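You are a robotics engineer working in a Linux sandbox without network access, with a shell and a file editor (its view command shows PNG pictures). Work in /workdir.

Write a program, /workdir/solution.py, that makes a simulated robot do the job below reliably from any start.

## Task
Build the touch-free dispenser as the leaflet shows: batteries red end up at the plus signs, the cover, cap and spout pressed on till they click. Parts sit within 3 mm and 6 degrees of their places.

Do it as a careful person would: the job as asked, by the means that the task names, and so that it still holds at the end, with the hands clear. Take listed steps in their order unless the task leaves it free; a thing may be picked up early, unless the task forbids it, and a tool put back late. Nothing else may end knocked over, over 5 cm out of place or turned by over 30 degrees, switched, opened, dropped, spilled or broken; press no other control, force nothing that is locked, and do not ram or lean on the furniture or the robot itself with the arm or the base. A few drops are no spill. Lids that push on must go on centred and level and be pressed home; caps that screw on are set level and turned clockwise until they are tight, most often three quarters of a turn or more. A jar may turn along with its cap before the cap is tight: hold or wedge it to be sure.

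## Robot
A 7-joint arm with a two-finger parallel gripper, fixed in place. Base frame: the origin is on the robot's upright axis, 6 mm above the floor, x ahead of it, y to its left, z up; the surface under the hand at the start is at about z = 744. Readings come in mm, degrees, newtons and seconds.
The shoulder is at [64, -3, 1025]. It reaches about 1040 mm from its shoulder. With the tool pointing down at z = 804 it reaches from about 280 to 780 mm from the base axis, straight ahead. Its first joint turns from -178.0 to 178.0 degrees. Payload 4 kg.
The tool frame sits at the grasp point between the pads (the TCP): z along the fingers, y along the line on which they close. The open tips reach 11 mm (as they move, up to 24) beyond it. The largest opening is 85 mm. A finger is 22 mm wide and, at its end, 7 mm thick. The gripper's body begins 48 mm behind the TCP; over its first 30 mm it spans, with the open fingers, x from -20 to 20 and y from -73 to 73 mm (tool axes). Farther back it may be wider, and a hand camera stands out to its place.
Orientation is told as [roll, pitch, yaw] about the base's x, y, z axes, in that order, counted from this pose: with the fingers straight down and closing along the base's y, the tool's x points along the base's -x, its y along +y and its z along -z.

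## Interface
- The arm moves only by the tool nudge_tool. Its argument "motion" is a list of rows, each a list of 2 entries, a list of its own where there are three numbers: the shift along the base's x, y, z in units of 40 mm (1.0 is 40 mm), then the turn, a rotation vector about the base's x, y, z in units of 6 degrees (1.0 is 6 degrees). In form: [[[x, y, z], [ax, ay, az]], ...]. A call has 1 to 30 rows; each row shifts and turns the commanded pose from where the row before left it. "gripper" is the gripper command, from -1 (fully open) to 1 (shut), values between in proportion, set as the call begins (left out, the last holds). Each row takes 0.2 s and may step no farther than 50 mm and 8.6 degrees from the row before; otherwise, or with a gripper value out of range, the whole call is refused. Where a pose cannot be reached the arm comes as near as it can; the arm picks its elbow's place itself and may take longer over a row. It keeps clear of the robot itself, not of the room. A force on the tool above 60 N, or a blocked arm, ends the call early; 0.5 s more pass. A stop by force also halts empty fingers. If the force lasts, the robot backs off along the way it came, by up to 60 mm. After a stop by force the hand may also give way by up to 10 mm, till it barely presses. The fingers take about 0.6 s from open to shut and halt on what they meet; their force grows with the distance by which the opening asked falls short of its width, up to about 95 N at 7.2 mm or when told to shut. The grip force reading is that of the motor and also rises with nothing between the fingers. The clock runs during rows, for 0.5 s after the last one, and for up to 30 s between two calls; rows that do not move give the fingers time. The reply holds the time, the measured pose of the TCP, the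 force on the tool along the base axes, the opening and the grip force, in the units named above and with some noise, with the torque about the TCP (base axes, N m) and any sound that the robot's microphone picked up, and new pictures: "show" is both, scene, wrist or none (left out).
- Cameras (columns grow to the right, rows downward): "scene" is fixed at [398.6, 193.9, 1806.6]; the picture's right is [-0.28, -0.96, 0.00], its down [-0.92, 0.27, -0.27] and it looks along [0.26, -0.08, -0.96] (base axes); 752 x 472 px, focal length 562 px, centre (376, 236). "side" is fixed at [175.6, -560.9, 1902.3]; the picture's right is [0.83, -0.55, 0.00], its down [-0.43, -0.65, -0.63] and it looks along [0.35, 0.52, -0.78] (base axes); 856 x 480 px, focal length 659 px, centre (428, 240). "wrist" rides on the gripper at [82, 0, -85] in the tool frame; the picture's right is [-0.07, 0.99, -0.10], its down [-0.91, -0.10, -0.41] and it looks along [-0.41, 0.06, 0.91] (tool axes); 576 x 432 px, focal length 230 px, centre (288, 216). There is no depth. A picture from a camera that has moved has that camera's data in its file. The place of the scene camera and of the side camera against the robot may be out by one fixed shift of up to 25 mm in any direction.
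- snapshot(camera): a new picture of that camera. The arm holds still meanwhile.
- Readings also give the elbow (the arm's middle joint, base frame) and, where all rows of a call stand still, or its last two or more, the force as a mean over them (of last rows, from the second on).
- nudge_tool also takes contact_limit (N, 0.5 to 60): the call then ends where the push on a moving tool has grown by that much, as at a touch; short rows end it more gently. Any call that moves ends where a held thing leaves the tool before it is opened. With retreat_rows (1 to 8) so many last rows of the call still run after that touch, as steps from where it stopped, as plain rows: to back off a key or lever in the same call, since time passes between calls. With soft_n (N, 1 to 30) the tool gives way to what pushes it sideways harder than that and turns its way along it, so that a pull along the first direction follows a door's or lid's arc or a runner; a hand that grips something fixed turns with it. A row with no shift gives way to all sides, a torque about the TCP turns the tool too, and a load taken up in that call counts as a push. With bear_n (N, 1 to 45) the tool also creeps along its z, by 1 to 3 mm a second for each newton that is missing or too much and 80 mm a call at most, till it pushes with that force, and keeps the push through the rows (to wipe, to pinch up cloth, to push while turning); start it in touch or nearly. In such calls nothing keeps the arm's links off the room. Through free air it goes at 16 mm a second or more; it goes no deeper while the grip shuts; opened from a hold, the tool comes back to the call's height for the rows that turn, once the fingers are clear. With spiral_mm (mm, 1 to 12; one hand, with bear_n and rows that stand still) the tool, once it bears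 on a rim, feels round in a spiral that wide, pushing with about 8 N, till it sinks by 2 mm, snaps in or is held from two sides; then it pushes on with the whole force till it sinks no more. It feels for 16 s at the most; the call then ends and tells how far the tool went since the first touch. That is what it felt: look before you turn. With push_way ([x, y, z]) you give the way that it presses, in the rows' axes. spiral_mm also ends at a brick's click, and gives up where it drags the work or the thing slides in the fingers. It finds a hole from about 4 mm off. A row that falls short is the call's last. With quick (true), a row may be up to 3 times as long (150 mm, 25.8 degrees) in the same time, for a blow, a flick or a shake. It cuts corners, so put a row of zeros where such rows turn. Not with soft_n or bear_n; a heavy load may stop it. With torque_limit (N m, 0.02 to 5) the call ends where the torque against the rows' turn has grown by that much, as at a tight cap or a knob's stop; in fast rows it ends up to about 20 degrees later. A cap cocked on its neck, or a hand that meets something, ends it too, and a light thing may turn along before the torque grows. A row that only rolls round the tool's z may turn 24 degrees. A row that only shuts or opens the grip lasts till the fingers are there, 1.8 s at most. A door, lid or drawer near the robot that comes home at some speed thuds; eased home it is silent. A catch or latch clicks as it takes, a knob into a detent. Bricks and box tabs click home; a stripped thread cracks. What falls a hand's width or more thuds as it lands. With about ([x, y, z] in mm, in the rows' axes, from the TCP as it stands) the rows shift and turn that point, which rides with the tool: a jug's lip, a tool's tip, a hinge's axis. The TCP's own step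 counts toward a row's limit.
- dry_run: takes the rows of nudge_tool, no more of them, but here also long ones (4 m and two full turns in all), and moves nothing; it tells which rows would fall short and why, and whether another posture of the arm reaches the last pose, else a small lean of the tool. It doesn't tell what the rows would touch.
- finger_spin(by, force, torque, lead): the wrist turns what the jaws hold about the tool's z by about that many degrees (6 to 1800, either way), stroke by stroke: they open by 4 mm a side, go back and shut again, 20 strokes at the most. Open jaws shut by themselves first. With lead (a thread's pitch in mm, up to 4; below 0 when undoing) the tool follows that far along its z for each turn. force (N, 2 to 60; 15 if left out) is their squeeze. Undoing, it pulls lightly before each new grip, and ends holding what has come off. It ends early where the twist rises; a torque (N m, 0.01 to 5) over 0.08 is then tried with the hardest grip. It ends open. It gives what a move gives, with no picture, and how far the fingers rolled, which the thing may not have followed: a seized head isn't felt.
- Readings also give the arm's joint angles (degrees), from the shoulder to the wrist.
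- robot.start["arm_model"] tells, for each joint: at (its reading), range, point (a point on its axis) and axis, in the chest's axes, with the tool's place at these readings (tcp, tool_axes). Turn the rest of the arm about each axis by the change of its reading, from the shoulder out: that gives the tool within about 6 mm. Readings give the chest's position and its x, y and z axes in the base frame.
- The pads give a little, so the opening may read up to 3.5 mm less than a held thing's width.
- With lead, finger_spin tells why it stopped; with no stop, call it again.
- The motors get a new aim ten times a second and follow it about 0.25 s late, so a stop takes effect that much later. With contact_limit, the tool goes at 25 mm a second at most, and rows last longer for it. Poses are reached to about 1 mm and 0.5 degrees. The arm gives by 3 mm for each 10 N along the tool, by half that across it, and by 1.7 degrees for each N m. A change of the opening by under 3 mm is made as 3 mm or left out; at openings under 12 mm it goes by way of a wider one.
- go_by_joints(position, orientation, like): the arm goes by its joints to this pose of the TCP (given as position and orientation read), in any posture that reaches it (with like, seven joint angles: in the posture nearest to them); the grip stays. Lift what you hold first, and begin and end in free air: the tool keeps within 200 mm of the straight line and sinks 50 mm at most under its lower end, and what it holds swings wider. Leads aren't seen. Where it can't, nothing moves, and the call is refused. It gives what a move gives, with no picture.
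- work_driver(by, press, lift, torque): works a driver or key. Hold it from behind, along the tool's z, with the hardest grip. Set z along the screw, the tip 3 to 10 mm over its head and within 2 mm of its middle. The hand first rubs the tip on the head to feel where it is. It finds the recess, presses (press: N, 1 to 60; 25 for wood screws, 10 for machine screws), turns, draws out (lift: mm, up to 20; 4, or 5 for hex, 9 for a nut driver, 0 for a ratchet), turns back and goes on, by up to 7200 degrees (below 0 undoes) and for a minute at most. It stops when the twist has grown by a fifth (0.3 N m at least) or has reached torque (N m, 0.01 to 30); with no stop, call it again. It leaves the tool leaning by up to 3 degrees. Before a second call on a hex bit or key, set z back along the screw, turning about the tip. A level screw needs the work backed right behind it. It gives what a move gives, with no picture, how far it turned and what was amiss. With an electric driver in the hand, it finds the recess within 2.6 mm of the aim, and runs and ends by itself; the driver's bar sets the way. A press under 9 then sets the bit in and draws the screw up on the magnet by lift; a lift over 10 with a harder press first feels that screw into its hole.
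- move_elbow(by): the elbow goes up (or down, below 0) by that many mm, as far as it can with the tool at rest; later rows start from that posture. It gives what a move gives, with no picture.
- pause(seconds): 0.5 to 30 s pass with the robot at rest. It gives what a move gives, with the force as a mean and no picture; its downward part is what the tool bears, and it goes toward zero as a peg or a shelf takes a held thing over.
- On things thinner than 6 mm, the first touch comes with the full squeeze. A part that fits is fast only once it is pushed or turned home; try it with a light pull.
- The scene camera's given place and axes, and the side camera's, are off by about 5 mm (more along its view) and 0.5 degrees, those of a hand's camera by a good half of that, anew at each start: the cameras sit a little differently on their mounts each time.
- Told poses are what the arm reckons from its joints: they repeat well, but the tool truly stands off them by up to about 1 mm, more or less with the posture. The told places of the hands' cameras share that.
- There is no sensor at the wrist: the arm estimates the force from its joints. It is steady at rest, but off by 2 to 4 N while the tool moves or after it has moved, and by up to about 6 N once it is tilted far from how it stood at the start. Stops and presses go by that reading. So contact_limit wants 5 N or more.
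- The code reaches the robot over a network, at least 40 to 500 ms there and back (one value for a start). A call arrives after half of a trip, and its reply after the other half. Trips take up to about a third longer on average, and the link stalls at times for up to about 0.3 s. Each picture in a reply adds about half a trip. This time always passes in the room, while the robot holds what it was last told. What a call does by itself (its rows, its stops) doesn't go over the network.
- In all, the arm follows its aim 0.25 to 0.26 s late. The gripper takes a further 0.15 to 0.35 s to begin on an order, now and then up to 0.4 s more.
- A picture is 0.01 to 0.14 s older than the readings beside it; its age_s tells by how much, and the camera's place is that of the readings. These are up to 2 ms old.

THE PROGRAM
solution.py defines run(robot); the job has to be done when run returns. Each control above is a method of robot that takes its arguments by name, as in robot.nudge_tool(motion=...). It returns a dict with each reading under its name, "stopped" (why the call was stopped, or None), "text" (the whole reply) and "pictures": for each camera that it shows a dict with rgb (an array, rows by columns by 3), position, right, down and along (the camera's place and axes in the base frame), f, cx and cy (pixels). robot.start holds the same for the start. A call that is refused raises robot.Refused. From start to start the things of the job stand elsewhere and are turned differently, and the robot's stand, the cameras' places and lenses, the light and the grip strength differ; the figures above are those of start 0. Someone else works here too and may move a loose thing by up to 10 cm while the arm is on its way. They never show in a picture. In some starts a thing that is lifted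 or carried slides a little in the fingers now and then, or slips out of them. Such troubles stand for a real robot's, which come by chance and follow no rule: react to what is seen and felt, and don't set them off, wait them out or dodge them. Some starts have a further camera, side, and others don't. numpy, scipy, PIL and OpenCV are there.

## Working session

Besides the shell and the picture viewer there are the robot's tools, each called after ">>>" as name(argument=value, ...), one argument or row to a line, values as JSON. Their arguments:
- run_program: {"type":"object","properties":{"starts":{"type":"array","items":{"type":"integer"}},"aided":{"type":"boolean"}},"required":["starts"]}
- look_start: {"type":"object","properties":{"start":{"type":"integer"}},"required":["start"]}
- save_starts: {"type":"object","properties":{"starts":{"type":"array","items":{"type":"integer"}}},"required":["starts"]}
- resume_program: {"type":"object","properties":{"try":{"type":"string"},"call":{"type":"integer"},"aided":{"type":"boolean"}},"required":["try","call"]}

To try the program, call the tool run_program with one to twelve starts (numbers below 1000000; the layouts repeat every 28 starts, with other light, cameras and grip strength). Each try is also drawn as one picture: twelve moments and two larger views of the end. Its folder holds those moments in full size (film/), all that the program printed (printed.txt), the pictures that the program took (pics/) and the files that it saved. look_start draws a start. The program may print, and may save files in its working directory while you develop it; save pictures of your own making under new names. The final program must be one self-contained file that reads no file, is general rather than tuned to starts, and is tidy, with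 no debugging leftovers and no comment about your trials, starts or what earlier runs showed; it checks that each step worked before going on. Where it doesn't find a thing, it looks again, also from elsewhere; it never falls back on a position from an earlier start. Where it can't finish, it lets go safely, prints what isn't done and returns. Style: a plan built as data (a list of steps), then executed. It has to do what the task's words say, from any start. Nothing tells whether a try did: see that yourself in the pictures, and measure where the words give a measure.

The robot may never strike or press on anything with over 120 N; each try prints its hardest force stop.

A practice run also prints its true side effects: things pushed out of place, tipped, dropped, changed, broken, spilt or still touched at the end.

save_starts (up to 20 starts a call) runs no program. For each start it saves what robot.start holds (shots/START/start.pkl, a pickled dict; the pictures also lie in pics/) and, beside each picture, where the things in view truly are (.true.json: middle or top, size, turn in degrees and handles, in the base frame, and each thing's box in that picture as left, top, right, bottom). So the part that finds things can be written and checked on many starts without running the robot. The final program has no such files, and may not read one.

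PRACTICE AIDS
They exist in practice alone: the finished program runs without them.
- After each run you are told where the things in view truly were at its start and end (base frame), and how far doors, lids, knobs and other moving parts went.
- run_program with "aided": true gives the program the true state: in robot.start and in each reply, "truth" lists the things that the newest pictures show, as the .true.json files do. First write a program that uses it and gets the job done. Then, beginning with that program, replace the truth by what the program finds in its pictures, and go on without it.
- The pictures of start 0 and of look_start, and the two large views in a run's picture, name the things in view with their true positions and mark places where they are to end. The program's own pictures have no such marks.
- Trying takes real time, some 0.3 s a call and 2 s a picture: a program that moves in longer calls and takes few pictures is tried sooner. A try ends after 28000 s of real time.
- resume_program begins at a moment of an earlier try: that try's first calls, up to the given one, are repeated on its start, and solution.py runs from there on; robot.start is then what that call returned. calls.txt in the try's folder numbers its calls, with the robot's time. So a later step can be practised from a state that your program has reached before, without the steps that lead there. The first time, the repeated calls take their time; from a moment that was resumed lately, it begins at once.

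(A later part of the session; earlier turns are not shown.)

```bash
cd /workdir && cat src/10_geometry.py src/20_shapes.py src/25_things.py
```

```text
"""Builds the touch-free dispenser in the order of its leaflet.

The parts are found by fitting their known shapes to the edges in the wrist
camera's pictures. Lengths are in mm, angles in degrees, forces in N; a pose is
a 4 x 4 matrix in the robot's base frame unless its name says otherwise.
"""
import functools
import itertools
from collections import namedtuple
from dataclasses import dataclass

import cv2
import numpy as np
from scipy.spatial.transform import Rotation


# ------------------------------------------------------------------ geometry

def shift(x=0.0, y=0.0, z=0.0):
    pose = np.eye(4)
    pose[:3, 3] = x, y, z
    return pose


def turn(x=0.0, y=0.0, z=0.0):
    """The pose of a rotation vector."""
    pose = np.eye(4)
    pose[:3, :3] = cv2.Rodrigues(np.radians([float(x), float(y), float(z)]))[0]
    return pose


def upright(x, y, z, yaw=0.0):
    return shift(x, y, z) @ turn(z=yaw)


def inverse(pose):
    back = np.eye(4)
    back[:3, :3] = pose[:3, :3].T
    back[:3, 3] = -pose[:3, :3].T @ pose[:3, 3]
    return back


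def moved(pose, points):
    return np.asarray(points, float) @ pose[:3, :3].T + pose[:3, 3]


def placed(pose, point):
    """The same attitude at another point."""
    return shift(*(np.asarray(point) - pose[:3, 3])) @ pose


def about(point, rotation):
    """A rotation about a point."""
    return shift(*point) @ rotation @ shift(*-np.asarray(point))


def rotation_between(start, end):
    return Rotation.from_matrix(end[:3, :3] @ start[:3, :3].T).as_rotvec(degrees=True)


def norm(vector):
    return np.linalg.norm(vector, axis=-1)


def dot(one, other):
    return (np.asarray(one) * other).sum(-1)


def unit(vector):
    return vector / np.maximum(norm(vector), 1e-9)[..., None]


def ramp(value, low, high):
    return np.clip((value - low) / (high - low), 0, 1)


def wrap(angle, period=360.0):
    return (angle + period / 2) % period - period / 2


def heading(vector):
    return np.degrees(np.arctan2(vector[..., 1], vector[..., 0]))


def angle_between(one, other):
    return np.degrees(np.arccos(np.clip(dot(one, other), -1, 1)))


def outline(width, depth, radius):
    """The corners of a rounded rectangle, counter-clockwise."""
    steps = 8 if min(width, depth) <= 2 * radius + 1e-6 else 4
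    corners = []
    for quarter, signs in enumerate([(1, 1), (-1, 1), (-1, -1), (1, -1)]):
        angles = (quarter + np.linspace(0, 1, steps + 1)) * np.pi / 2
        centre = np.maximum([width / 2 - radius, depth / 2 - radius], 1e-3) * signs
        corners.append(centre + max(radius, 1e-2) * np.c_[np.cos(angles), np.sin(angles)])
    return np.vstack(corners)


def edge_samples(starts, ends, one_face, other_face):
    """Rows of point, direction, the two faces' normals and length along the given edges."""
    lengths = norm(ends - starts)
    counts = np.ceil(lengths / 2.5 - 0.04).astype(int)
    edge = np.repeat(np.arange(len(counts)), counts)
    along = np.concatenate([(np.arange(count) + 0.5) / max(count, 1) for count in counts])
    points = starts[edge] + along[:, None] * (ends - starts)[edge]
    return np.c_[points, unit(ends - starts)[edge], one_face[edge], other_face[edge],
                 lengths[edge] / counts[edge]]


def mark(width, depth, radius, z, x=0.0, y=0.0):
    """The edge samples of an opening or a label in a top face or, at no height, in the underside."""
    ring = outline(width, depth, radius) + (x, y)
    ring = np.c_[ring, np.full(len(ring), z)]
    face = np.tile([0.0, 0.0, 1.0 if z else -1.0], (len(ring), 1))
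    return edge_samples(ring, np.roll(ring, -1, 0), face, 0 * face)


class Solid:
    """A box with rounded corners, or a cylinder, whose two rims may be rounded too."""

    def __init__(self, width, depth, radius, low, high, x=0.0, y=0.0, top=0.0, foot=0.0, paint=None):
        arc = np.radians([0, 30, 60, 90])
        rings = [(foot - foot * np.sin(a), low + foot - foot * np.cos(a)) for a in (arc if foot else [0])]
        rings += [(top - top * np.cos(a), high - top + top * np.sin(a)) for a in (arc if top else [0])]
        here = np.array([np.insert(outline(width - 2 * inset, depth - 2 * inset, radius - inset) + (x, y), 2, z, 1)
                         for inset, z in rings])
        onward = np.roll(here, -1, 1)
        sides = unit(np.cross(unit(onward - here)[1:] + unit(onward - here)[:-1], here[1:] - here[:-1]))
        up = np.tile([0.0, 0.0, 1.0], (1, here.shape[1], 1))
        faces = np.concatenate([-up, sides, up])
        edges = [(here, onward, faces[:-1], faces[1:]), (here[:-1], here[1:], sides, np.roll(sides, 1, 1))]
        if 0 < top < 2.5:
            edges.append((here[-3:-1].mean(0), onward[-3:-1].mean(0), sides[-4], 0 * up))
        self.edges = np.vstack([edge_samples(*(part.reshape(-1, 3) for part in kind)) for kind in edges])
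        self.normals = np.unique(faces.reshape(-1, 3).round(3), axis=0)
        self.offsets = (here.reshape(-1, 3) @ self.normals.T).max(0)
        self.centre = np.array([x, y, (low + high) / 2])
        self.half = np.array([width, depth, high - low]) / 2
        self.radius, self.paint, self.corners = radius, paint, here.reshape(-1, 3)
        rim = mark(width, depth, radius, 0)[::2]
        walls = [rim[:, :3] + self.half * (0, 0, level) for level in np.linspace(-0.8, 0.8, 7)]
        ends = [rim[:, :3] * size + self.half * (0, 0, side) for side in (1, -1) for size in (0.35, 0.7)]
        self.skin = self.centre + np.vstack(walls + ends)
        self.skin_normals = np.vstack([np.cross(rim[:, 3:6], (0, 0, 1))] * len(walls)
                                      + [np.sign(end * (0, 0, 1)) for end in ends])

    def distance(self, points):
        """How far the points lie outside; negative inside."""
        over = np.abs(points - self.centre) - self.half
        flat = over[..., :2] + self.radius
        side = norm(np.maximum(flat, 0)) + np.minimum(flat.max(-1), 0) - self.radius
        both = np.stack([side, over[..., 2]], -1)
        return norm(np.maximum(both, 0)) + np.minimum(both.max(-1), 0)

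    def hides(self, points, eye, margin):
        """Which of the points it hides from the eye, when grown by the margin."""
        rays = eye - points
        near = norm(np.cross(unit(rays), self.centre - eye)) < norm(self.half) + abs(margin)
        room = self.offsets + margin - points[near] @ self.normals.T
        rate = rays[near] @ self.normals.T + 1e-9
        enter = np.where(rate < 0, room / rate, 0).max(1, initial=0)
        leave = np.where(rate > 0, room / rate, 1).min(1, initial=1)
        near[near] = enter < leave
        return near


def rod(diameter, low, high, **more):
    return Solid(diameter, diameter, diameter / 2, low, high, **more)


def ring(diameter, z, x=0.0, y=0.0):
    return mark(diameter, diameter, diameter / 2, z, x, y)


class Shape:
    """A thing made of solids, with marks on their faces."""

    def __init__(self, solids, marks=()):
        self.solids = solids
        features = [solid.edges for solid in solids] + list(marks)
        self.edges = np.vstack([np.insert(edges, 13, number, 1) for number, edges in enumerate(features)])
        self.corners = np.vstack([solid.corners for solid in solids])
        self.middle, self.height = (self.corners.min(0) + self.corners.max(0)) / 2, self.corners[:, 2].max()

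    def distance(self, points):
        return np.min([solid.distance(points) for solid in self.solids], 0)

    def hides(self, points, eye, margin):
        return np.any([solid.hides(points, eye, margin) for solid in self.solids], 0)

    def edges_seen_from(self, eye):
        """The samples of its silhouette, sharp edges and marks that an eye sees."""
        rays = eye - self.edges[:, :3]
        one, other = self.edges[:, 6:9], self.edges[:, 9:12]
        sees_one, sees_other = (rays * one).sum(1) > 0, (rays * other).sum(1) > 0
        sharp = (one * other).sum(1) < 0.5
        edges = self.edges[(sees_one != sees_other) | (sharp & sees_one)]
        return edges[~self.hides(edges[:, :3] + 0.3 * unit(edges[:, 6:9] + edges[:, 9:12]), eye, 0.0)]


# ------------------------------------------------------------------ the hand

FULLY_OPEN = 85.0
DOWN = turn(y=180)


def tip_reach(gap):
    """How far the fingertips stand beyond the TCP; they swing forward as they shut."""
    return np.sqrt(57.5 ** 2 - (gap / 2 - 5.5) ** 2) - 33.1


@functools.cache
def gripper_shape(gap):
    """The gripper in the tool's frame, at a whole number of mm."""
    tip, half = tip_reach(gap), gap / 2
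    swing = turn(x=41.2 - np.degrees(np.arcsin((half - 4.9) / 57.1)))
    outer_link = np.linspace((half + 25.2, tip - 51), moved(swing, (0, 31.5, -4.1))[1:] + (30.6, -83), 5)
    inner_link = np.linspace((half + 7.6, tip - 46), (12.7, -77), 6)
    finger = [(22, half, half + 7, tip - 38, tip), (16, half + 7, half + 13, tip - 44, tip - 10),
              (27, half + 8, half + 28, tip - 58, tip - 44.5)]
    finger += [(27, y - 14, y + 7, z - 8, z + 4) for y, z in outer_link]
    finger += [(37, y - 6.5, y + 6.5, z - 8, z + 6.5) for y, z in inner_link]
    palm = Solid(40, 80, 15, -105, -48, top=14)
    return Shape([Solid(width, outer - inner, 0.5, low, high, y=side * (inner + outer) / 2)
                  for width, inner, outer, low, high in finger for side in (1, -1)] + [palm])


WRIST = Shape([rod(78, -150, -103), rod(92, -300, -150), Solid(36, 32, 2, -122, -90, x=88),
               Solid(28, 32, 2, -126, -86, x=-45), Solid(50, 100, 10, -175, -145, x=55)])


# ---------------------------------------------------------------- the things

# Nominal sizes; the whole kit is larger or smaller by one factor, which is measured.
# The base's y runs from its drip tray to its batteries.
ROUGH_FLOOR = 748.0
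DECK, PLINTH, TRAY_FLOOR, PEG, SAG = 58.0, 14.4, 4.0, 13.0, 5.5
WELLS, WELL_Y, SIGN_Y = (-27.0, -9.0, 9.0, 27.0), 53.1, 39.1
TANK_Y, PUMP_Y, GRILLE_Y = 5.1, -44.9, -103.9

BASE = Shape(
    [Solid(90.3, 140.3, 11, PLINTH, DECK), Solid(91.5, 210.7, 11.6, 0, PLINTH, y=-34.4, paint="dark")],
    [ring(15, DECK, x, WELL_Y) for x in WELLS] + [mark(13.1, 8.9, 0, DECK, x, SIGN_Y) for x in WELLS]
    + [mark(57.2, 51.1, 0, DECK, y=TANK_Y), mark(33.1, 29.1, 0, DECK, y=PUMP_Y),
       mark(57.3, 53.2, 0, PLINTH, y=GRILLE_Y)])
TRAY = Shape([Solid(230, 250, 12, 0, TRAY_FLOOR), Solid(132, 30, 4.5, TRAY_FLOOR, 26, x=-29, y=-85)],
             [mark(230.3, 250.4, 12, 11.5), np.vstack([ring(14.8, 26, x, -85) for x in (-80, -46, -12, 22)])])
TRAY_RIM = Shape([Solid(230, 4, 0, 0, 12, y=y) for y in (-123, 123)]
                 + [Solid(4, 250, 0, 0, 12, x=x) for x in (-113, 113)])
BATTERY = Shape([rod(13.8, 0, 0.2), rod(13.8, 0.2, 37.1, paint="green"), rod(13.8, 37.1, 49.2, paint="red"),
                 rod(5.3, 49.2, 50.7)])
COVER = Shape([Solid(79.8, 22.9, 4.3, 0, 14.4, top=2.4, paint="dark")], [mark(75.4, 18, 2, 0)])
PUMP = Shape([Solid(31.7, 27.8, 2.6, 0, 59.9, top=2.3, foot=2.3, paint="orange"),
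              Solid(5.6, 4.6, 0.3, 0, 58.6, y=-15.6), rod(10, 59.9, 73.1, top=0.8)])
GRILLE = Shape([Solid(56, 52, 4.5, 0, 16.7)], [mark(4.5, 36.3, 0, 16.7, x) for x in (-18, -9, 0, 9, 18)])
TANK = Shape([Solid(56, 50, 7.5, 0, 83), Solid(56, 49.8, 7, 83, 85.5, top=0.8, paint="blue"), rod(36.3, 85.5, 99.1)],
             [ring(30.2, 99.1)])
STRAINER = Shape([rod(28.6, 0, 30, foot=3.5), rod(35.4, 30, 31.5), rod(28.8, 31.5, 39.8, paint="pale")],
                 [ring(23.4, 39.8)])
CAP = Shape([rod(42.3, 0, 27, top=1.0, paint="blue")], [ring(37.6, 0)])
SPOUT = Shape([rod(22, 0, 70, top=1.5), Solid(17.8, 63.8, 3, 57.7, 69.3, y=-35.9, top=3, foot=3)], [ring(11, 0)])

# A hold is a place that the pads may squeeze: its frame, in which they close along y, and its half sizes.
Hold = namedtuple("Hold", "frame half")


def sides(solid, yaw=0):
    half = solid.half[[1, 0, 2] if yaw == 90 else [0, 1, 2]]
    return Hold(upright(*solid.centre, yaw), half - (solid.radius, 0, 0))


def ends(solid):
    return Hold(shift(*solid.centre) @ turn(x=90), solid.half[[0, 2, 1]] - solid.radius * np.array([0.3, 0, 0.3]))


# A kind of part looks alike in so many turns about its z. Its stances are the attitudes in which it stands
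# on the tray, its falls those in which it may lie; it is turned over by way of the first fall.
# Fingertips that press it must span its mouth.
UPRIGHT, UPSIDE_DOWN = np.eye(4), turn(x=180)
ON_BACK, ON_LEFT, ON_RIGHT = turn(x=-90), turn(y=-90), turn(y=90)
ROUND = 24


@dataclass(frozen=True, eq=False)
class Kind:
    name: str
    shape: Shape
    turns: int
    holds: list
    falls: tuple
    stances: tuple = (UPRIGHT,)
    mouth: float = 0.0

    def sweep(self, attitude):
        """Through how many degrees of yaw it looks different, in an attitude."""
        if abs(attitude[2, 2]) < 0.9:
            return 360
        return 0 if self.turns == ROUND else 360 // self.turns

    def rest_nearest(self, pose):
        """Of the attitudes in which it can rest, the one that is tilted least from a pose."""
        ups = np.array([(pose @ turn(z=360 * number / self.turns))[2, :3] for number in range(self.turns)])
        return max(self.stances + self.falls, key=lambda attitude: (ups @ attitude[2, :3]).max())


KINDS = {kind.name: kind for kind in [
    Kind("tank", TANK, 2,
         [sides(TANK.solids[0]), sides(TANK.solids[0], 90), *(sides(TANK.solids[2], yaw) for yaw in range(0, 180, 30))],
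         (ON_BACK, ON_LEFT), mouth=28.0),
    Kind("spout", SPOUT, 1,
         [sides(SPOUT.solids[0], 90), sides(SPOUT.solids[0]), sides(SPOUT.solids[1], 90), ends(SPOUT.solids[0])],
         (ON_LEFT, ON_RIGHT, turn(x=45.5), UPSIDE_DOWN)),
    Kind("pump", PUMP, 1,
         [sides(PUMP.solids[0], 90), sides(Solid(5.6, 31.8, 2.8, 0, 58.6, y=-2)), ends(rod(10, 0, 73.1))],
         (ON_BACK, ON_LEFT, ON_RIGHT, turn(x=90) @ turn(z=20), turn(x=90) @ turn(z=-20))),
    Kind("cap", CAP, ROUND, [sides(CAP.solids[0]), ends(CAP.solids[0])], (ON_BACK, UPSIDE_DOWN)),
    Kind("strainer", STRAINER, ROUND, [sides(STRAINER.solids[2]), sides(STRAINER.solids[0]), ends(rod(22, 0, 39.8))],
         (turn(x=-84), UPSIDE_DOWN), mouth=21.0),
    Kind("grille", GRILLE, 2, [sides(GRILLE.solids[0]), sides(GRILLE.solids[0], 90), ends(GRILLE.solids[0])],
         (ON_BACK, ON_LEFT, UPSIDE_DOWN)),
    Kind("cover", COVER, 2, [sides(COVER.solids[0]), sides(COVER.solids[0], 90), ends(COVER.solids[0])],
         (ON_LEFT, ON_BACK, UPSIDE_DOWN)),
    Kind("battery", BATTERY, ROUND, [sides(rod(13.9, 0.5, 49)), ends(rod(13.8, 0, 50.7))],
         (ON_BACK,), (UPRIGHT, UPSIDE_DOWN))]}

# A step takes a part to its seat, a pose in the base's frame. Over the last `stroke` mm the part is
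# guided by its host, the shape that it goes into or onto; the last `tight` mm take a firm push.
Step = namedtuple("Step", "name kind seat host stroke tight clicks", defaults=(0, False))


def plan_for(plus_signs):
    """The leaflet's steps, given which battery wells bear a plus sign."""
    red_down = about(BATTERY.middle, UPSIDE_DOWN)
    return [
        *(Step(f"battery {number}", KINDS["battery"], shift(x, WELL_Y, 18) @ (UPRIGHT if plus else red_down), BASE, 40)
          for number, (x, plus) in enumerate(zip(WELLS, plus_signs), 1)),
        Step("cover", KINDS["cover"], shift(0, WELL_Y, DECK), BASE, 11, tight=2, clicks=True),
        Step("pump", KINDS["pump"], shift(0, PUMP_Y, 22), BASE, 36, tight=29.5),
        Step("grille", KINDS["grille"], shift(0, GRILLE_Y, 7), BASE, 7.5),
        Step("tank", KINDS["tank"], shift(0, TANK_Y, 34), BASE, 24),
        Step("strainer", KINDS["strainer"], shift(0, TANK_Y, 102.8), TANK, 30),
        Step("cap", KINDS["cap"], shift(0, TANK_Y, 119.5), TANK, 16, tight=2, clicks=True),
        Step("spout", KINDS["spout"], shift(0, PUMP_Y, 82), PUMP, 13, tight=2, clicks=True)]
```

```bash
cd /workdir; for s in 31 36 38; do echo "== $s"; cat runs/030_start$s/printed.txt | cut -c1-160 | tail -25; done; cat mk.sh; cat dev/hooks.py
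```

```text
== 31
== 36
== 38
#!/bin/sh
cd /workdir
if [ "$1" = final ]; then cat src/*.py | grep -v '#dev$' > solution.py; else cat src/*.py dev/hooks.py $1 > solution.py; fi
python -c "import ast;ast.parse(open('solution.py').read())"; wc -l solution.py


import pickle as _pickle, time as _time, traceback as _tb
_LOG, _KEPT, _NOTES, _TRUTH = [], [], [], []
def _fmt(x):
    if isinstance(x, (float, np.floating)): return f'{x:.2f}'
    if isinstance(x, (np.ndarray, list, tuple)): return '[' + ' '.join(_fmt(v) for v in x) + ']'
    return str(x)
def note(*a): _NOTES.append(f'{len(_LOG) - 1}:' + ' '.join(map(_fmt, a)))
def keep(view, body):
    _KEPT.append((len(_LOG) - 1, [n for n, k in KINDS.items() if k.shape is body.shape], body.pose, body.scale, view.mount))
def truth_error(kind, body):
    if body is None: return ''
    T = [t for t in _TRUTH if {'pump cartridge': 'pump'}.get(t['name'], t['name'].split()[-1]) == kind.name and 'bottle' not in t['name']]
    if not T: return ''
    t = min(T, key=lambda t: norm(t['centre'] - middle_of(body)))
    return 'T' + str((t['centre'] - middle_of(body)).round(1).tolist()).replace(' ', '') + (f" y{wrap(t['yaw'] - heading(body.pose[:, 0]), 360 / kind.turns):.0f}" if kind.turns < ROUND else '') + f" t{t['tilt']}"
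def true_floor(): return [t['foot_top_z'][0] for t in _TRUTH if t['name'] == 'dispenser base']
_STATES, _BENCH = {}, []
_bench_init = Bench.__init__
def _new_bench(self, arm): _bench_init(self, arm); _BENCH[:] = [self]
Bench.__init__ = _new_bench
def _state(b):
    return dict(floor=b.floor, base=b.base[1:], tray=b.tray[1:], peg=b.peg, grip=b.grip, width=b.width, mount=b.arm.mount, opening=b.arm.opening,
                held=b.parts.index(b.held) if b.held else None, parts=[(p.kind.name, p.body[1:], p.lost, p.step and p.step.name) for p in b.parts])
def restore(b, s):
    steps = {step.name: step for step in plan_for([True, False, True, False])}
    b.floor, b.base, b.tray, b.peg, b.grip, b.width = s['floor'], Body(BASE, *s['base']), Body(TRAY, *s['tray']), s['peg'], s['grip'], s['width']
    b.arm.mount, b.arm.opening, b.parts = s['mount'], s['opening'], []
    for name, body, lost, step in s['parts']:
        p = Part(KINDS[name], Body(KINDS[name].shape, *body)); p.lost, p.step = lost, steps.get(step); b.parts.append(p)
    b.held = None if s['held'] is None else b.parts[s['held']]
    return steps
class _Spy:
    def __init__(self, robot): self._r = robot; self.start = robot.start; self.Refused = robot.Refused; _LOG.append(self._slim(robot.start))
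    def _slim(self, r):
        r = dict(r)
        r['pictures'] = {c: {**p, 'rgb': cv2.imencode('.png', np.asarray(p['rgb']))[1]} for c, p in (r.get('pictures') or {}).items()}
        return r
    def __getattr__(self, name):
        f = getattr(self._r, name)
        def call(**k):
            r = f(**k); _LOG.append({**self._slim(r), 'call': (name, k)})
            if _BENCH and _BENCH[0].parts: _STATES[len(_LOG) - 1] = _state(_BENCH[0])
            if r.get('truth'): _TRUTH[:] = r['truth']
            extra = [l for l in r['text'].split('\n') if l.split(':')[0] not in r and l.strip() and 'png' not in l]
            for key in r:
                if 'sound' in key or 'heard' in key: extra.append(f'{key}={r[key]}')
            if extra: note('   >>', ' | '.join(extra)[:200])
            return r
        return call
_run = run
def run(robot):
    try: _run(_Spy(robot))
    except Exception: note(_tb.format_exc()); print(_tb.format_exc()[-500:])
    finally:
        note('cpu', _time.process_time())
        open('notes.txt', 'w').write('\n'.join(_NOTES) + '\n'); _pickle.dump(_LOG, open('log.pkl', 'wb')); _pickle.dump(_KEPT, open('kept.pkl', 'wb')); _pickle.dump(_STATES, open('states.pkl', 'wb'))
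```

```bash
cd /workdir && for s in 31 36 38; do echo "== $s"; grep -c Traceback runs/030_start$s/notes.txt; tail -14 runs/030_start$s/notes.txt | cut -c1-170; done; cat dev/t_drop.py | head -70
```

```text
== 31
0
1091:EXAMINE spout [346.99 -524.17 763.34] [30] 0.70 T[30.0,16.2,9.7] y38 t90 90.68 0.56
1098:seek spout 0.62 T[29.9,43.6,5.0] y139 t90
1104:seek spout 0.60 T[17.5,18.5,-27.5] y-179 t90
1104:EXAMINE spout [339.41 -499.79 766.63] [30] 0.61 T[37.6,-8.2,6.4] y106 t90 47.86 0.61
1110:seek spout 0.68 T[156.2,148.6,-71.2] y98 t90
1117:seek spout 0.57 T[296.2,72.5,-29.1] y-171 t90
1117:TROUBLE the spout cannot be gripped
1125:TROUBLE the spout cannot be gripped
1133:TROUBLE the spout cannot be gripped
1141:TROUBLE the spout cannot be gripped
1149:TROUBLE the spout cannot be gripped
1157:TROUBLE the spout cannot be gripped
1157:RESULT spout None
1157:cpu 2670.87
== 36
0
558: look 0.89 [0.09 -0.18 -0.38] T[-0.1,0.8,-0.0] y0 t0 
559: down [3.26 4.50 15.25] True
559:TROUBLE the fingers met something beside the grille
568:seek grille 0.96 T[-0.2,0.4,-0.3] y0 t0
568:== grille grille 6.95 True lean 23.36 w 59.06 t 1882.90
570: look 0.95 [-0.17 -0.30 -0.06] T[-0.1,0.7,-0.3] y0 t0 
573: look 0.89 [-0.02 -0.09 -0.05] T[-0.1,0.8,-0.2] y0 t0 
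574: down [3.30 3.62 15.30] True
574:TROUBLE the fingers met something beside the grille
574:RESULT grille None
583:seek grille 0.95 T[-0.2,0.3,-0.5] y0 t0
583:TROUBLE no tank is to be found
583:RESULT tank None
583:cpu 1397.18
== 38
0
993: lift [-0.90 -0.70 -2.40]
995: SLID 0.65 [1.39 -0.57 0.81] [0.11 -0.07 0.81] T[-0.7,0.1,1.3] y0 t0 22.90
996: align [-1.11 -0.06] [0.14 0.22 0.05]
997: align [0.49 0.24] [0.14 0.22 0.05]
998: align [-0.11 -0.76] [0.14 0.22 0.05]
999: align [0.39 0.14] [0.14 0.22 0.05]
1001: in 0.32 of 13.58 True [0.30 0.00 1.20] 0
1002:  push [492.00 103.20 893.20] [-0.50 0.40 7.30] 0
1003:  push [491.90 103.10 893.00] [-0.30 0.70 13.50] 0
1004:   >> heard=snap
1004:  push [492.00 102.80 892.10] [-2.40 0.80 16.40] 1
1008: seated 0.91 [-0.02 -0.21 -0.47] [0.05 0.17 0.18] T[-0.4,-0.1,0.8] y-0 t0 True
1008:RESULT spout True
1008:cpu 1913.44
def _run(robot):
    bench = Bench(Arm(robot)); builder = Builder(bench); arm = bench.arm
    rng = np.random.default_rng(int(abs(robot.start['position'][0]) * 10))
    plan = plan_for(bench.survey()); armed = [False]; carry = builder.carry
    def dropping(pose):
        if armed[0]:
            armed[0] = False; part = bench.held; how = rng.choice(['low', 'way', 'way', 'seat'])
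            high = how == 'way'; f = rng.uniform(0.2, 0.8) * high
            p = arm.aim[:3, 3] * (1 - f) + (pose @ bench.grip)[:3, 3] * f
            p[2] = bench.ceiling() + bench.hang(arm.aim) if high else p[2] + 15
            w = rng.uniform(0, 6.28)
            if how == 'seat': carry(pose)
            else: arm.travel(arm.within_reach(nudged(placed(arm.aim, p), (0, 0, 0, *10 * np.array([np.cos(w), np.sin(w)]), 0))), p[2])
            part.body = bench.carried(); arm.set_gap(bench.width + 8); arm.follow([], still=6)
            part.lost, part.fallen, bench.held = True, True, None
            note('DROPPED', part.kind.name, how, truth_error(part.kind, part.body))
            raise Slip('practice drop')
        return carry(pose)
    builder.carry = dropping; done = set()
    for step in plan:
        if step.host is not BASE and step.host not in done: continue
        armed[0] = step.name not in ('battery 2', 'battery 4')
        ok = persist(robot, step.name, lambda: builder.attempt(step), 8)
        note('RESULT', step.name, ok)
        if ok: done.add(step.kind.shape)
        else:
            persist(robot, 'x', builder.let_go, 2)
            bench.parts = [p for p in bench.parts if not (p.lost and p.fallen)]
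```

```bash
cd /workdir && cat src/40_arm.py src/45_grips.py
```

```text
# ------------------------------------------------------------------- the arm

def hand_pose(point, yaw):
    """The hand at a point with its fingers straight down."""
    return upright(*point, yaw) @ DOWN


def lean_of(tool):
    """The rotation vector that tips an upright hand into this pose's direction."""
    axis = np.cross((0, 0, -1), tool[:3, 2])
    return unit(axis) * angle_between((0, 0, -1), tool[:3, 2])


class Arm:
    """Moves the hand, keeping track of the commanded pose and the latest readings."""

    STILL, TOUCH = [[0, 0, 0], [0, 0, 0]], 7.0

    def __init__(self, robot):
        self.robot, self.mount, self.clicks = robot, np.eye(4), 0
        model = robot.start["arm_model"]
        joints = np.array(model["point"])
        self.shoulder = np.array(robot.start["chest position"]) + np.r_[joints[0, :2], joints[1, 2]]
        self.hand_length = norm(joints[5] - model["tcp"])
        self.upper_arm, self.forearm = norm(joints[3] - joints[1]), norm(joints[5] - joints[3])
        self.read(robot.start)
        self.aim, self.opening = self.pose, FULLY_OPEN
        self.camera = moved(inverse(self.pose), robot.start["pictures"]["wrist"]["position"])
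        scene = View(robot.start["pictures"]["scene"])
        self.facing = self.outward(scene.on_level(scene.centre, ROUGH_FLOOR))

    def read(self, reply):
        self.reply, self.gap, self.squeeze = reply, reply["finger_gap"], reply["gripper_force"]
        self.force = np.array(reply.get("mean force", reply["wrist_force"]))
        self.pose = shift(*reply["position"])
        self.pose[:3, :3] = Rotation.from_euler("xyz", reply["orientation"], degrees=True).as_matrix() @ DOWN[:3, :3]
        self.clicks += any(word in str(reply.get("heard")) for word in ("snap", "click"))

    def outward(self, point):
        return unit((point - self.shoulder) * (1, 1, 0))

    def easy_yaw(self, point):
        """The hand's yaw with the wrist in the middle of its range."""
        return heading(self.outward(point)) + 180

    def twist(self, tools):
        """How far the hand is turned from its easy yaw. Like the next three, it also takes a stack of poses."""
        side, along = tools[..., :3, 0], tools[..., :3, 2]
        levelled = side + side[..., 2:] / (1.0001 - along[..., 2:]) * (along + (0, 0, -1))
        return wrap(heading(levelled) - heading(self.outward(tools[..., :3, 3])))

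    def wrist(self, tools):
        return tools[..., :3, 3] - self.hand_length * tools[..., :3, 2] - self.shoulder

    def spare_reach(self, tools):
        return self.upper_arm + self.forearm - norm(self.wrist(tools))

    def wrist_angles(self, tools):
        """The forearm's roll, the wrist's bend and the hand's roll, with the elbow up."""
        wrist, along = self.wrist(tools), tools[..., :3, 2]
        span, out = norm(wrist), unit(wrist * (1, 1, 0))
        slope = np.arcsin(wrist[..., 2] / span) - np.arccos(
            np.clip((self.forearm ** 2 + span ** 2 - self.upper_arm ** 2) / (2 * self.forearm * span), -1, 1))
        forearm = out * np.cos(slope)[..., None] + np.sin(slope)[..., None] * (0, 0, 1)
        hinge, twist = unit(np.cross(along, forearm)), self.twist(tools)
        roll = np.degrees(np.arctan2(-dot(hinge, tools[..., :3, 0]), dot(hinge, tools[..., :3, 1])))
        return angle_between(hinge, np.cross(out, (0, 0, 1))), angle_between(forearm, along), twist + wrap(roll - twist)

    def strain(self, tools):
        """A cost for each pose that grows as the arm nears its limits, and is infinite beyond them."""
        swivel, bend, roll = self.wrist_angles(tools)
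        spare, winding = self.spare_reach(tools), np.maximum(np.abs(roll), np.abs(self.twist(tools)))
        lean = angle_between(tools[..., :3, 2], (0, 0, -1))
        cost = (lean / 25) ** 2 + lean / 60 + 3 * ramp(spare, 40, 0) ** 2 + ramp(winding, 100, 175) ** 2
        cost = cost + ramp(bend, 45, 20) + ramp(bend, 100, 112)
        return np.where((spare > 5) & (bend > 20) & (bend < 112) & (swivel < 100) & (winding < 172) & (lean < 73),
                        cost, np.inf)

    def within_reach(self, tool, pivot=None, spare=15.0):
        """The pose, leant about the pivot just enough for the arm to reach it."""
        pivot = tool[:3, 3] if pivot is None else pivot
        lean = about(pivot, turn(*np.cross(self.outward(pivot), (0, 0, 0.25))))
        for _ in range(240):
            if self.spare_reach(tool) >= spare and self.wrist_angles(tool)[1] < 113:
                break
            tool = lean @ tool
        return tool

    def unwind(self, height):
        """Takes up the plain posture, elbow up and wrist untwisted, over the middle of the bench."""
        point = np.r_[(self.shoulder + 500 * self.facing)[:2], height]
        self.read(self.robot.go_by_joints(position=point.tolist(), orientation=[0, 0, float(wrap(self.easy_yaw(point)))],
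                                          like=[float(heading(self.facing)), 25, 0, 70, 0, 85, 0]))
        self.aim = self.pose

    def follow(self, poses, still=0, **options):
        """Goes through the poses, one a row; tells whether it got to the last."""
        rows = [[((end - start)[:3, 3] / 40).tolist(), (rotation_between(start, end) / 6).tolist()]
                for start, end in zip([self.aim] + poses, poses)] + [self.STILL] * still
        show = options.pop("show", "none")
        for first in range(0, len(rows), 30):
            self.read(self.robot.nudge_tool(motion=rows[first:first + 30], **options,
                                            show=show if first + 30 >= len(rows) else "none"))
            if self.reply["stopped"] or "out of reach" in self.reply["text"] or "bear_n" in options:
                self.aim = self.pose
                return False
        self.aim = poses[-1] if poses else self.aim
        return True

    def line(self, goal, pace=10.0, **options):
        """Goes straight to a pose, at pace mm a row."""
        travel, rotation = (goal - self.aim)[:3, 3], rotation_between(self.aim, goal)
        count = int(max(norm(travel) / pace, norm(rotation) / 4)) + 1
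        return self.follow([nudged(self.aim, np.r_[travel, rotation] * row / count)
                            for row in range(1, count + 1)], **options)

    def travel(self, goal, height, **options):
        """Rises to a height, swings over without winding the wrist past its ends, and sinks to the goal."""
        def coordinates(tool, z, twist):
            offset = tool[:3, 3] - self.shoulder
            return np.r_[norm(offset[:2]), heading(offset), z, twist, lean_of(tool)[:2]]

        def pose_at(radius, bearing, z, twist, lean_x, lean_y):
            point = np.r_[self.shoulder[:2] + radius * turn(z=bearing)[:2, 0], z]
            spare = min(15.0, *(self.spare_reach(end) + norm(point - end[:3, 3]) / 10 for end in (self.aim, goal)))
            return self.within_reach(nudged(hand_pose(point, bearing + 180 + twist), (0, 0, 0, lean_x, lean_y, 0)),
                                     spare=spare - 0.01)

        joint = self.reply["joint angles"][6]
        twists = joint + wrap(self.twist(self.aim) - joint), self.twist(goal)
        corners = np.array([coordinates(self.aim, self.aim[2, 3], twists[0]),
                            coordinates(self.aim, max(height, self.aim[2, 3]), twists[0]),
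                            coordinates(goal, max(height, goal[2, 3]), twists[1]),
                            coordinates(goal, goal[2, 3], twists[1])])
        poses = []
        for start, end in zip(corners, corners[1:]):
            rows = norm((end - start) / (36, 3, 34, 9, 4, 4))
            count = int(rows + 1.5 * np.sqrt(rows) + 0.9)
            poses += [pose_at(*start + (end - start) * (1 - np.cos(np.pi * row / count)) / 2)
                      for row in range(1, count + 1)]
        return self.follow(self.eased(poses[:-1] + [goal]), **options)

    def eased(self, poses):
        """The same way, with rows put in wherever one would be too long."""
        way = [self.aim]
        for pose in poses:
            start, step = way[-1], np.r_[(pose - way[-1])[:3, 3], rotation_between(way[-1], pose)]
            count = int(max(norm(step[:3]) / 45, norm(step[3:]) / 8.4)) + 1
            way += [nudged(start, step * row / count) for row in range(1, count + 1)]
        return way[1:]

    def trim(self, point, error):
        """Shifts a point of the hand by a hair. The wrist does it, as its steps are finer than the shoulder's."""
        wrist = self.wrist(self.aim) + self.shoulder
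        rotation = np.degrees(np.cross(point - wrist, error)) / norm(point - wrist) ** 2
        self.line(about(wrist, turn(*rotation)) @ self.aim, still=1)

    def sink(self, height, pace=3.0):
        """Goes straight down till the TCP is at a height or the hand touches something."""
        self.line(shift(z=height - self.pose[2, 3]) @ self.aim, pace, contact_limit=self.TOUCH)

    def bear_down(self, force, done, track):
        """Pushes down harder and harder, up to a force or till done(), and eases off again.

        The arm bends sideways under the push, so the hand is steered back onto the upright through the track.
        """
        start = self.aim
        while not done() and self.force[2] < force and start[2, 3] - self.aim[2, 3] < 100:
            give = 0.2 * unit(self.force[:2]) * np.clip(norm(self.force[:2]) - 2, 0, 5)
            drift = np.clip((self.pose - track)[:2, 3], -2, 2)
            change = np.r_[give - 0.6 * drift, -3.0, 0.4 * rotation_between(self.pose, track)]
            if not self.line(nudged(self.aim, change), pace=2):
                break
            note('  push', self.pose[:3, 3], self.force, self.clicks)  #dev
        self.line(self.pose, pace=5)

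    def set_gap(self, gap):
        gap = float(np.clip(gap, 0, FULLY_OPEN))
        if gap != self.opening:
            self.opening = gap
            self.follow([], still=1, gripper=1 - 2 * gap / FULLY_OPEN)

    def picture(self):
        """A wrist picture, taken once the hand has come to rest."""
        self.follow([], still=1, show="wrist")
        return View(self.reply["pictures"]["wrist"], self.mount, [Body(gripper_shape(round(self.gap)), self.pose, 1.0)])

    def look(self):
        """A picture in free air; later moves are reckoned from where the hand then truly stands."""
        view = self.picture()
        self.aim = self.pose
        return view

    def fixed_views(self):
        for camera in ("scene", "side"):
            if camera in self.robot.start["pictures"]:
                yield View(self.robot.snapshot(camera=camera)["pictures"][camera])


# ----------------------------------------------------------- choosing a grip

# Arrays with one entry for each grip: the tool's pose in the part's frame, the width between the pads,
# the cost, and the hand's poses at the places where that grip has been tried so far.
Grips = namedtuple("Grips", "poses widths costs stops")
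PICK_PLAY, RELEASE_PLAY, LIFT, HOVER = 10.0, 7.0, 26.0, 16.0


@functools.cache
def grips_of(kind, scale):
    """The ways to hold a kind of part: tool poses in its frame, and a cost for how slight each hold is."""
    grips = []
    for frame, half in kind.holds:
        frame, (flat, width, height) = placed(frame, frame[:3, 3] * scale), half * scale
        if 2 * width > FULLY_OPEN - 4.5:
            continue
        face = np.array([(x, 0, z) for x in np.linspace(-flat, flat, int(flat) | 1)
                         for z in np.linspace(-height, height, int(height * 1.5) + 2)])
        surface = moved(inverse(frame), kind.shape.edges[:, :3] * scale)
        surface = np.unique(np.c_[surface[:, 0].round(), np.abs(surface[:, 1]) > width + 0.5, surface[:, 2].round()], axis=0)
        deepest = np.where(surface[:, 1] > 0, 0.9, -40)
        anchors = np.array([(8 * x, 0, z) for x in range(-int(flat / 11), int(flat / 11) + 1)
                            for z in np.linspace(3 - height, height - 3, int(height / 7) + 2)])
        pad_points = np.array([(x, 0, tip_reach(2 * width) - depth) for x in (0, -5, 5) for depth in (3, 4, 5, 7, 11)])
        for flip, tilt in itertools.product((0, 180), range(-180, 180, 6)):
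            attitude = turn(y=tilt) @ turn(z=flip) @ DOWN
            origins = (anchors @ attitude[:3, :3])[:, None] - pad_points
            origins = origins.reshape(-1, 1, 3)
            touch, whole = (points @ attitude[:3, :3] - origins - (0, 0, tip_reach(2 * width)) for points in (face, surface))
            on_pad = (np.abs(touch[..., 0]) < 11) & (touch[..., 2] < 0.01) & (touch[..., 2] > -36)
            centres = (touch * on_pad[..., None]).sum(1) / on_pad.sum(1)[:, None]
            spreads = np.sqrt((norm(touch - centres[:, None]) ** 2 * on_pad).sum(1) / on_pad.sum(1))
            depths = np.where(on_pad, -touch[..., 2], 0).max(1)
            off_axis = norm(moved(frame @ attitude, centres + origins[:, 0] + (0, 0, tip_reach(2 * width)))[:, :2])
            costs = (4 / spreads) ** 2 + (9 / depths) ** 2 + (centres[:, 0] / 10) ** 2 + off_axis / 12
            costs += 3 * ramp(2 * width, 65, 80)
            free = ~((np.abs(whole[..., 0]) < np.where(whole[..., 2] < -40, 30, 12)) & (whole[..., 2] < deepest)).any(1)
            grips += [(frame @ attitude @ shift(*origin[0]), 2 * width, cost, np.zeros((0, 4, 4)))
                      for origin, cost in zip(origins[free], costs[free]) if cost < 9]
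    return Grips(*map(np.array, zip(*grips)))


@functools.cache
def hand_points(width, play):
    """Points on the hand as it opens round a width, with the extra berth that each one wants."""
    gap = round(min(width + play, FULLY_OPEN))
    gripper, tip = gripper_shape(gap), tip_reach(gap)
    points = np.vstack([gripper.edges[:, :3], WRIST.edges[:, :3]])
    berths = 4 * ramp(tip - points[:, 2], 30, 120)
    cells = np.c_[np.rint(points / (3.5 + 3 * berths.round())[:, None]), berths.round()]
    kept = np.flatnonzero(np.minimum(gripper.distance(points), WRIST.distance(points)) > -0.5)
    kept = kept[np.argsort(-norm(points[kept] + (0, 0, 150)))]
    kept = kept[np.unique(cells[kept], axis=0, return_index=True)[1]]
    kept = kept[np.argsort(-points[kept, 2], kind="stable")]
    return points[kept] + (0, 0, tip_reach(width - 3) - tip), berths[kept]


class Room:
    """The free space above the other bodies round a body, for a hand that comes from above."""

    CELL, HALF, AMPLE = 0.5, 200.0, 5.0

    def __init__(self, body, floor, others):
        self.corner, self.floor = middle_of(body)[:2] - self.HALF, floor
        blocks = [moved(other.pose, solid.corners * other.scale) for other in others for solid in other.shape.solids]
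        self.known = cv2.convexHull(np.vstack(blocks + [corners_of(body)])[:, :2].astype(np.float32))[:, 0]
        free = np.ones((int(2 * self.HALF / self.CELL),) * 2, np.uint8)
        tops, layers = [np.inf], [np.full_like(free, 255)]
        for block in sorted(blocks, key=lambda block: -block[:, 2].max()):
            cells = np.rint(((block[:, :2] - self.corner) / self.CELL - 0.5) * 8).astype(np.int32)
            cv2.fillConvexPoly(free, cv2.convexHull(cells), 0, shift=3)
            tops.append(block[:, 2].max())
            layers.append(cv2.convertScaleAbs(cv2.distanceTransform(free, cv2.DIST_L2, 3).clip(0, 50), alpha=5))
        self.tops, self.layers = np.array(tops[::-1]), np.array(layers[::-1])

    def clearance(self, points, berths=0.0):
        """How far each point stays, sideways, from whatever stands as high as it."""
        cells = np.clip((points[..., :2] - self.corner) / self.CELL, 0, self.layers.shape[1] - 1).astype(int)
        heights = points[..., 2] - berths - 0.8
        gaps = self.layers[np.searchsorted(self.tops, heights), cells[..., 1], cells[..., 0]] * (self.CELL / 5)
        return np.where(heights > self.floor, gaps - berths, 0.0)

    def trespass(self, points):
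        """How far the low points stray from the known bodies, to where other things may stand."""
        sides = unit(np.roll(self.known, -1, 0) - self.known)[:, ::-1] * (1, -1)
        beyond = (points[..., :2] @ sides.T - dot(sides, self.known)).max(-1) - 40
        return np.clip(np.minimum(beyond, self.floor + 140 - points[..., 2]), 0, None)

    def crowding(self, tools, width, play):
        """A cost for each hand pose that grows as it nears something, and is infinite if it touches."""
        points, berths = hand_points(width, play)
        costs, alive = np.full(len(tools), np.inf), np.arange(len(tools))
        for some in (slice(0, 40, 8), slice(0, None, 11), slice(None)):
            spots = points[some] @ tools[alive, :3, :3].transpose(0, 2, 1) + tools[alive, None, :3, 3]
            gaps = self.clearance(spots, berths[some]).min(1)
            alive, spots, gaps = alive[gaps > 1.4], spots[gaps > 1.4], gaps[gaps > 1.4]
        sunk = self.clearance(spots[:, :60:3] - (0, 0, 1.5)).min(1)
        costs[alive] = (2 * ramp(gaps, self.AMPLE, 1) ** 2 + 0.7 * (sunk < 1)
                        + (self.trespass(spots[:, ::11]).max(1) / 25) ** 2)
        return costs


def fitting(arm, grips, turns, slants, body, room, lift, play):
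    """Those grips that the hand can take on a resting body, each in the best of the turns that look alike.

    Pads that meet the body at one of the slants tip it square as they shut.
    """
    least, best = np.full(len(grips.costs), np.inf), grips.poses.copy()
    for slant, number in itertools.product(slants, range(turns)):
        tools = body.pose @ turn(z=360 * number / turns) @ grips.poses @ about((0, 0, 16), turn(x=slant))
        costs = np.full(len(tools), np.inf)
        some = tools[:, 2, 2] < -0.25
        costs[some] = np.maximum(arm.strain(tools[some]), arm.strain(shift(z=lift) @ tools[some])) + abs(slant)
        costs[costs >= least] = np.inf
        for width in np.unique(grips.widths):
            some = np.isfinite(costs) & (grips.widths == width)
            costs[some] += np.concatenate([room.crowding(batch, width, play)
                                           for batch in np.array_split(tools[some], some.sum() // 500 + 1)])
        better = costs < least
        least[better], best[better] = costs[better], tools[better]
    grips = grips._replace(costs=grips.costs + least, stops=np.concatenate([grips.stops, best[:, None]], 1))
    return Grips(*(field[np.isfinite(least)] for field in grips))
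```

```bash
cd /workdir && cp -r src src_030 && ./mk.sh && cat dev/sm.py
```

```text
1853 solution.py
import sys,glob,re
n=int(sys.argv[1])
for d in sorted(glob.glob(f'/workdir/runs/{n:03d}_start*'),key=lambda d:int(d.split('start')[1])):
    s=d.split('start')[1]
    if sys.argv[2:] and s not in sys.argv[2:]: continue
    try: L=open(d+'/notes.txt').read().split('\n')
    except OSError: print(s,'no notes'); continue
    val=lambda k,j:[float(l.split()[j]) for l in L if re.match(r'\d+: ?'+k+' ',l)] or [9]
    print(f"--{s}: min seek {min(val('seek',2))} look {min(val('look',2))} held {min(val('held',2))} seated {min(val('seated',2))} snaps {sum('snap' in l for l in L)} calls {L[-2].split(':')[0]}", open(d+'/printed.txt').read().strip().split('\n')[-1][:80])
    cur=''
    for l in L:
        if ':==' in l: cur=l.split()[1][:4]
        if re.search('TROUBLE|SLID|SPIRAL|PRESS|LOW|Error|>>',l) and 'heard=snap' not in l and 'has slid' not in l and 'to be found' not in l and 'cannot be gr' not in l: print('   ',cur,re.sub(r'stopped in row.*measured one','S',l)[:110])
```

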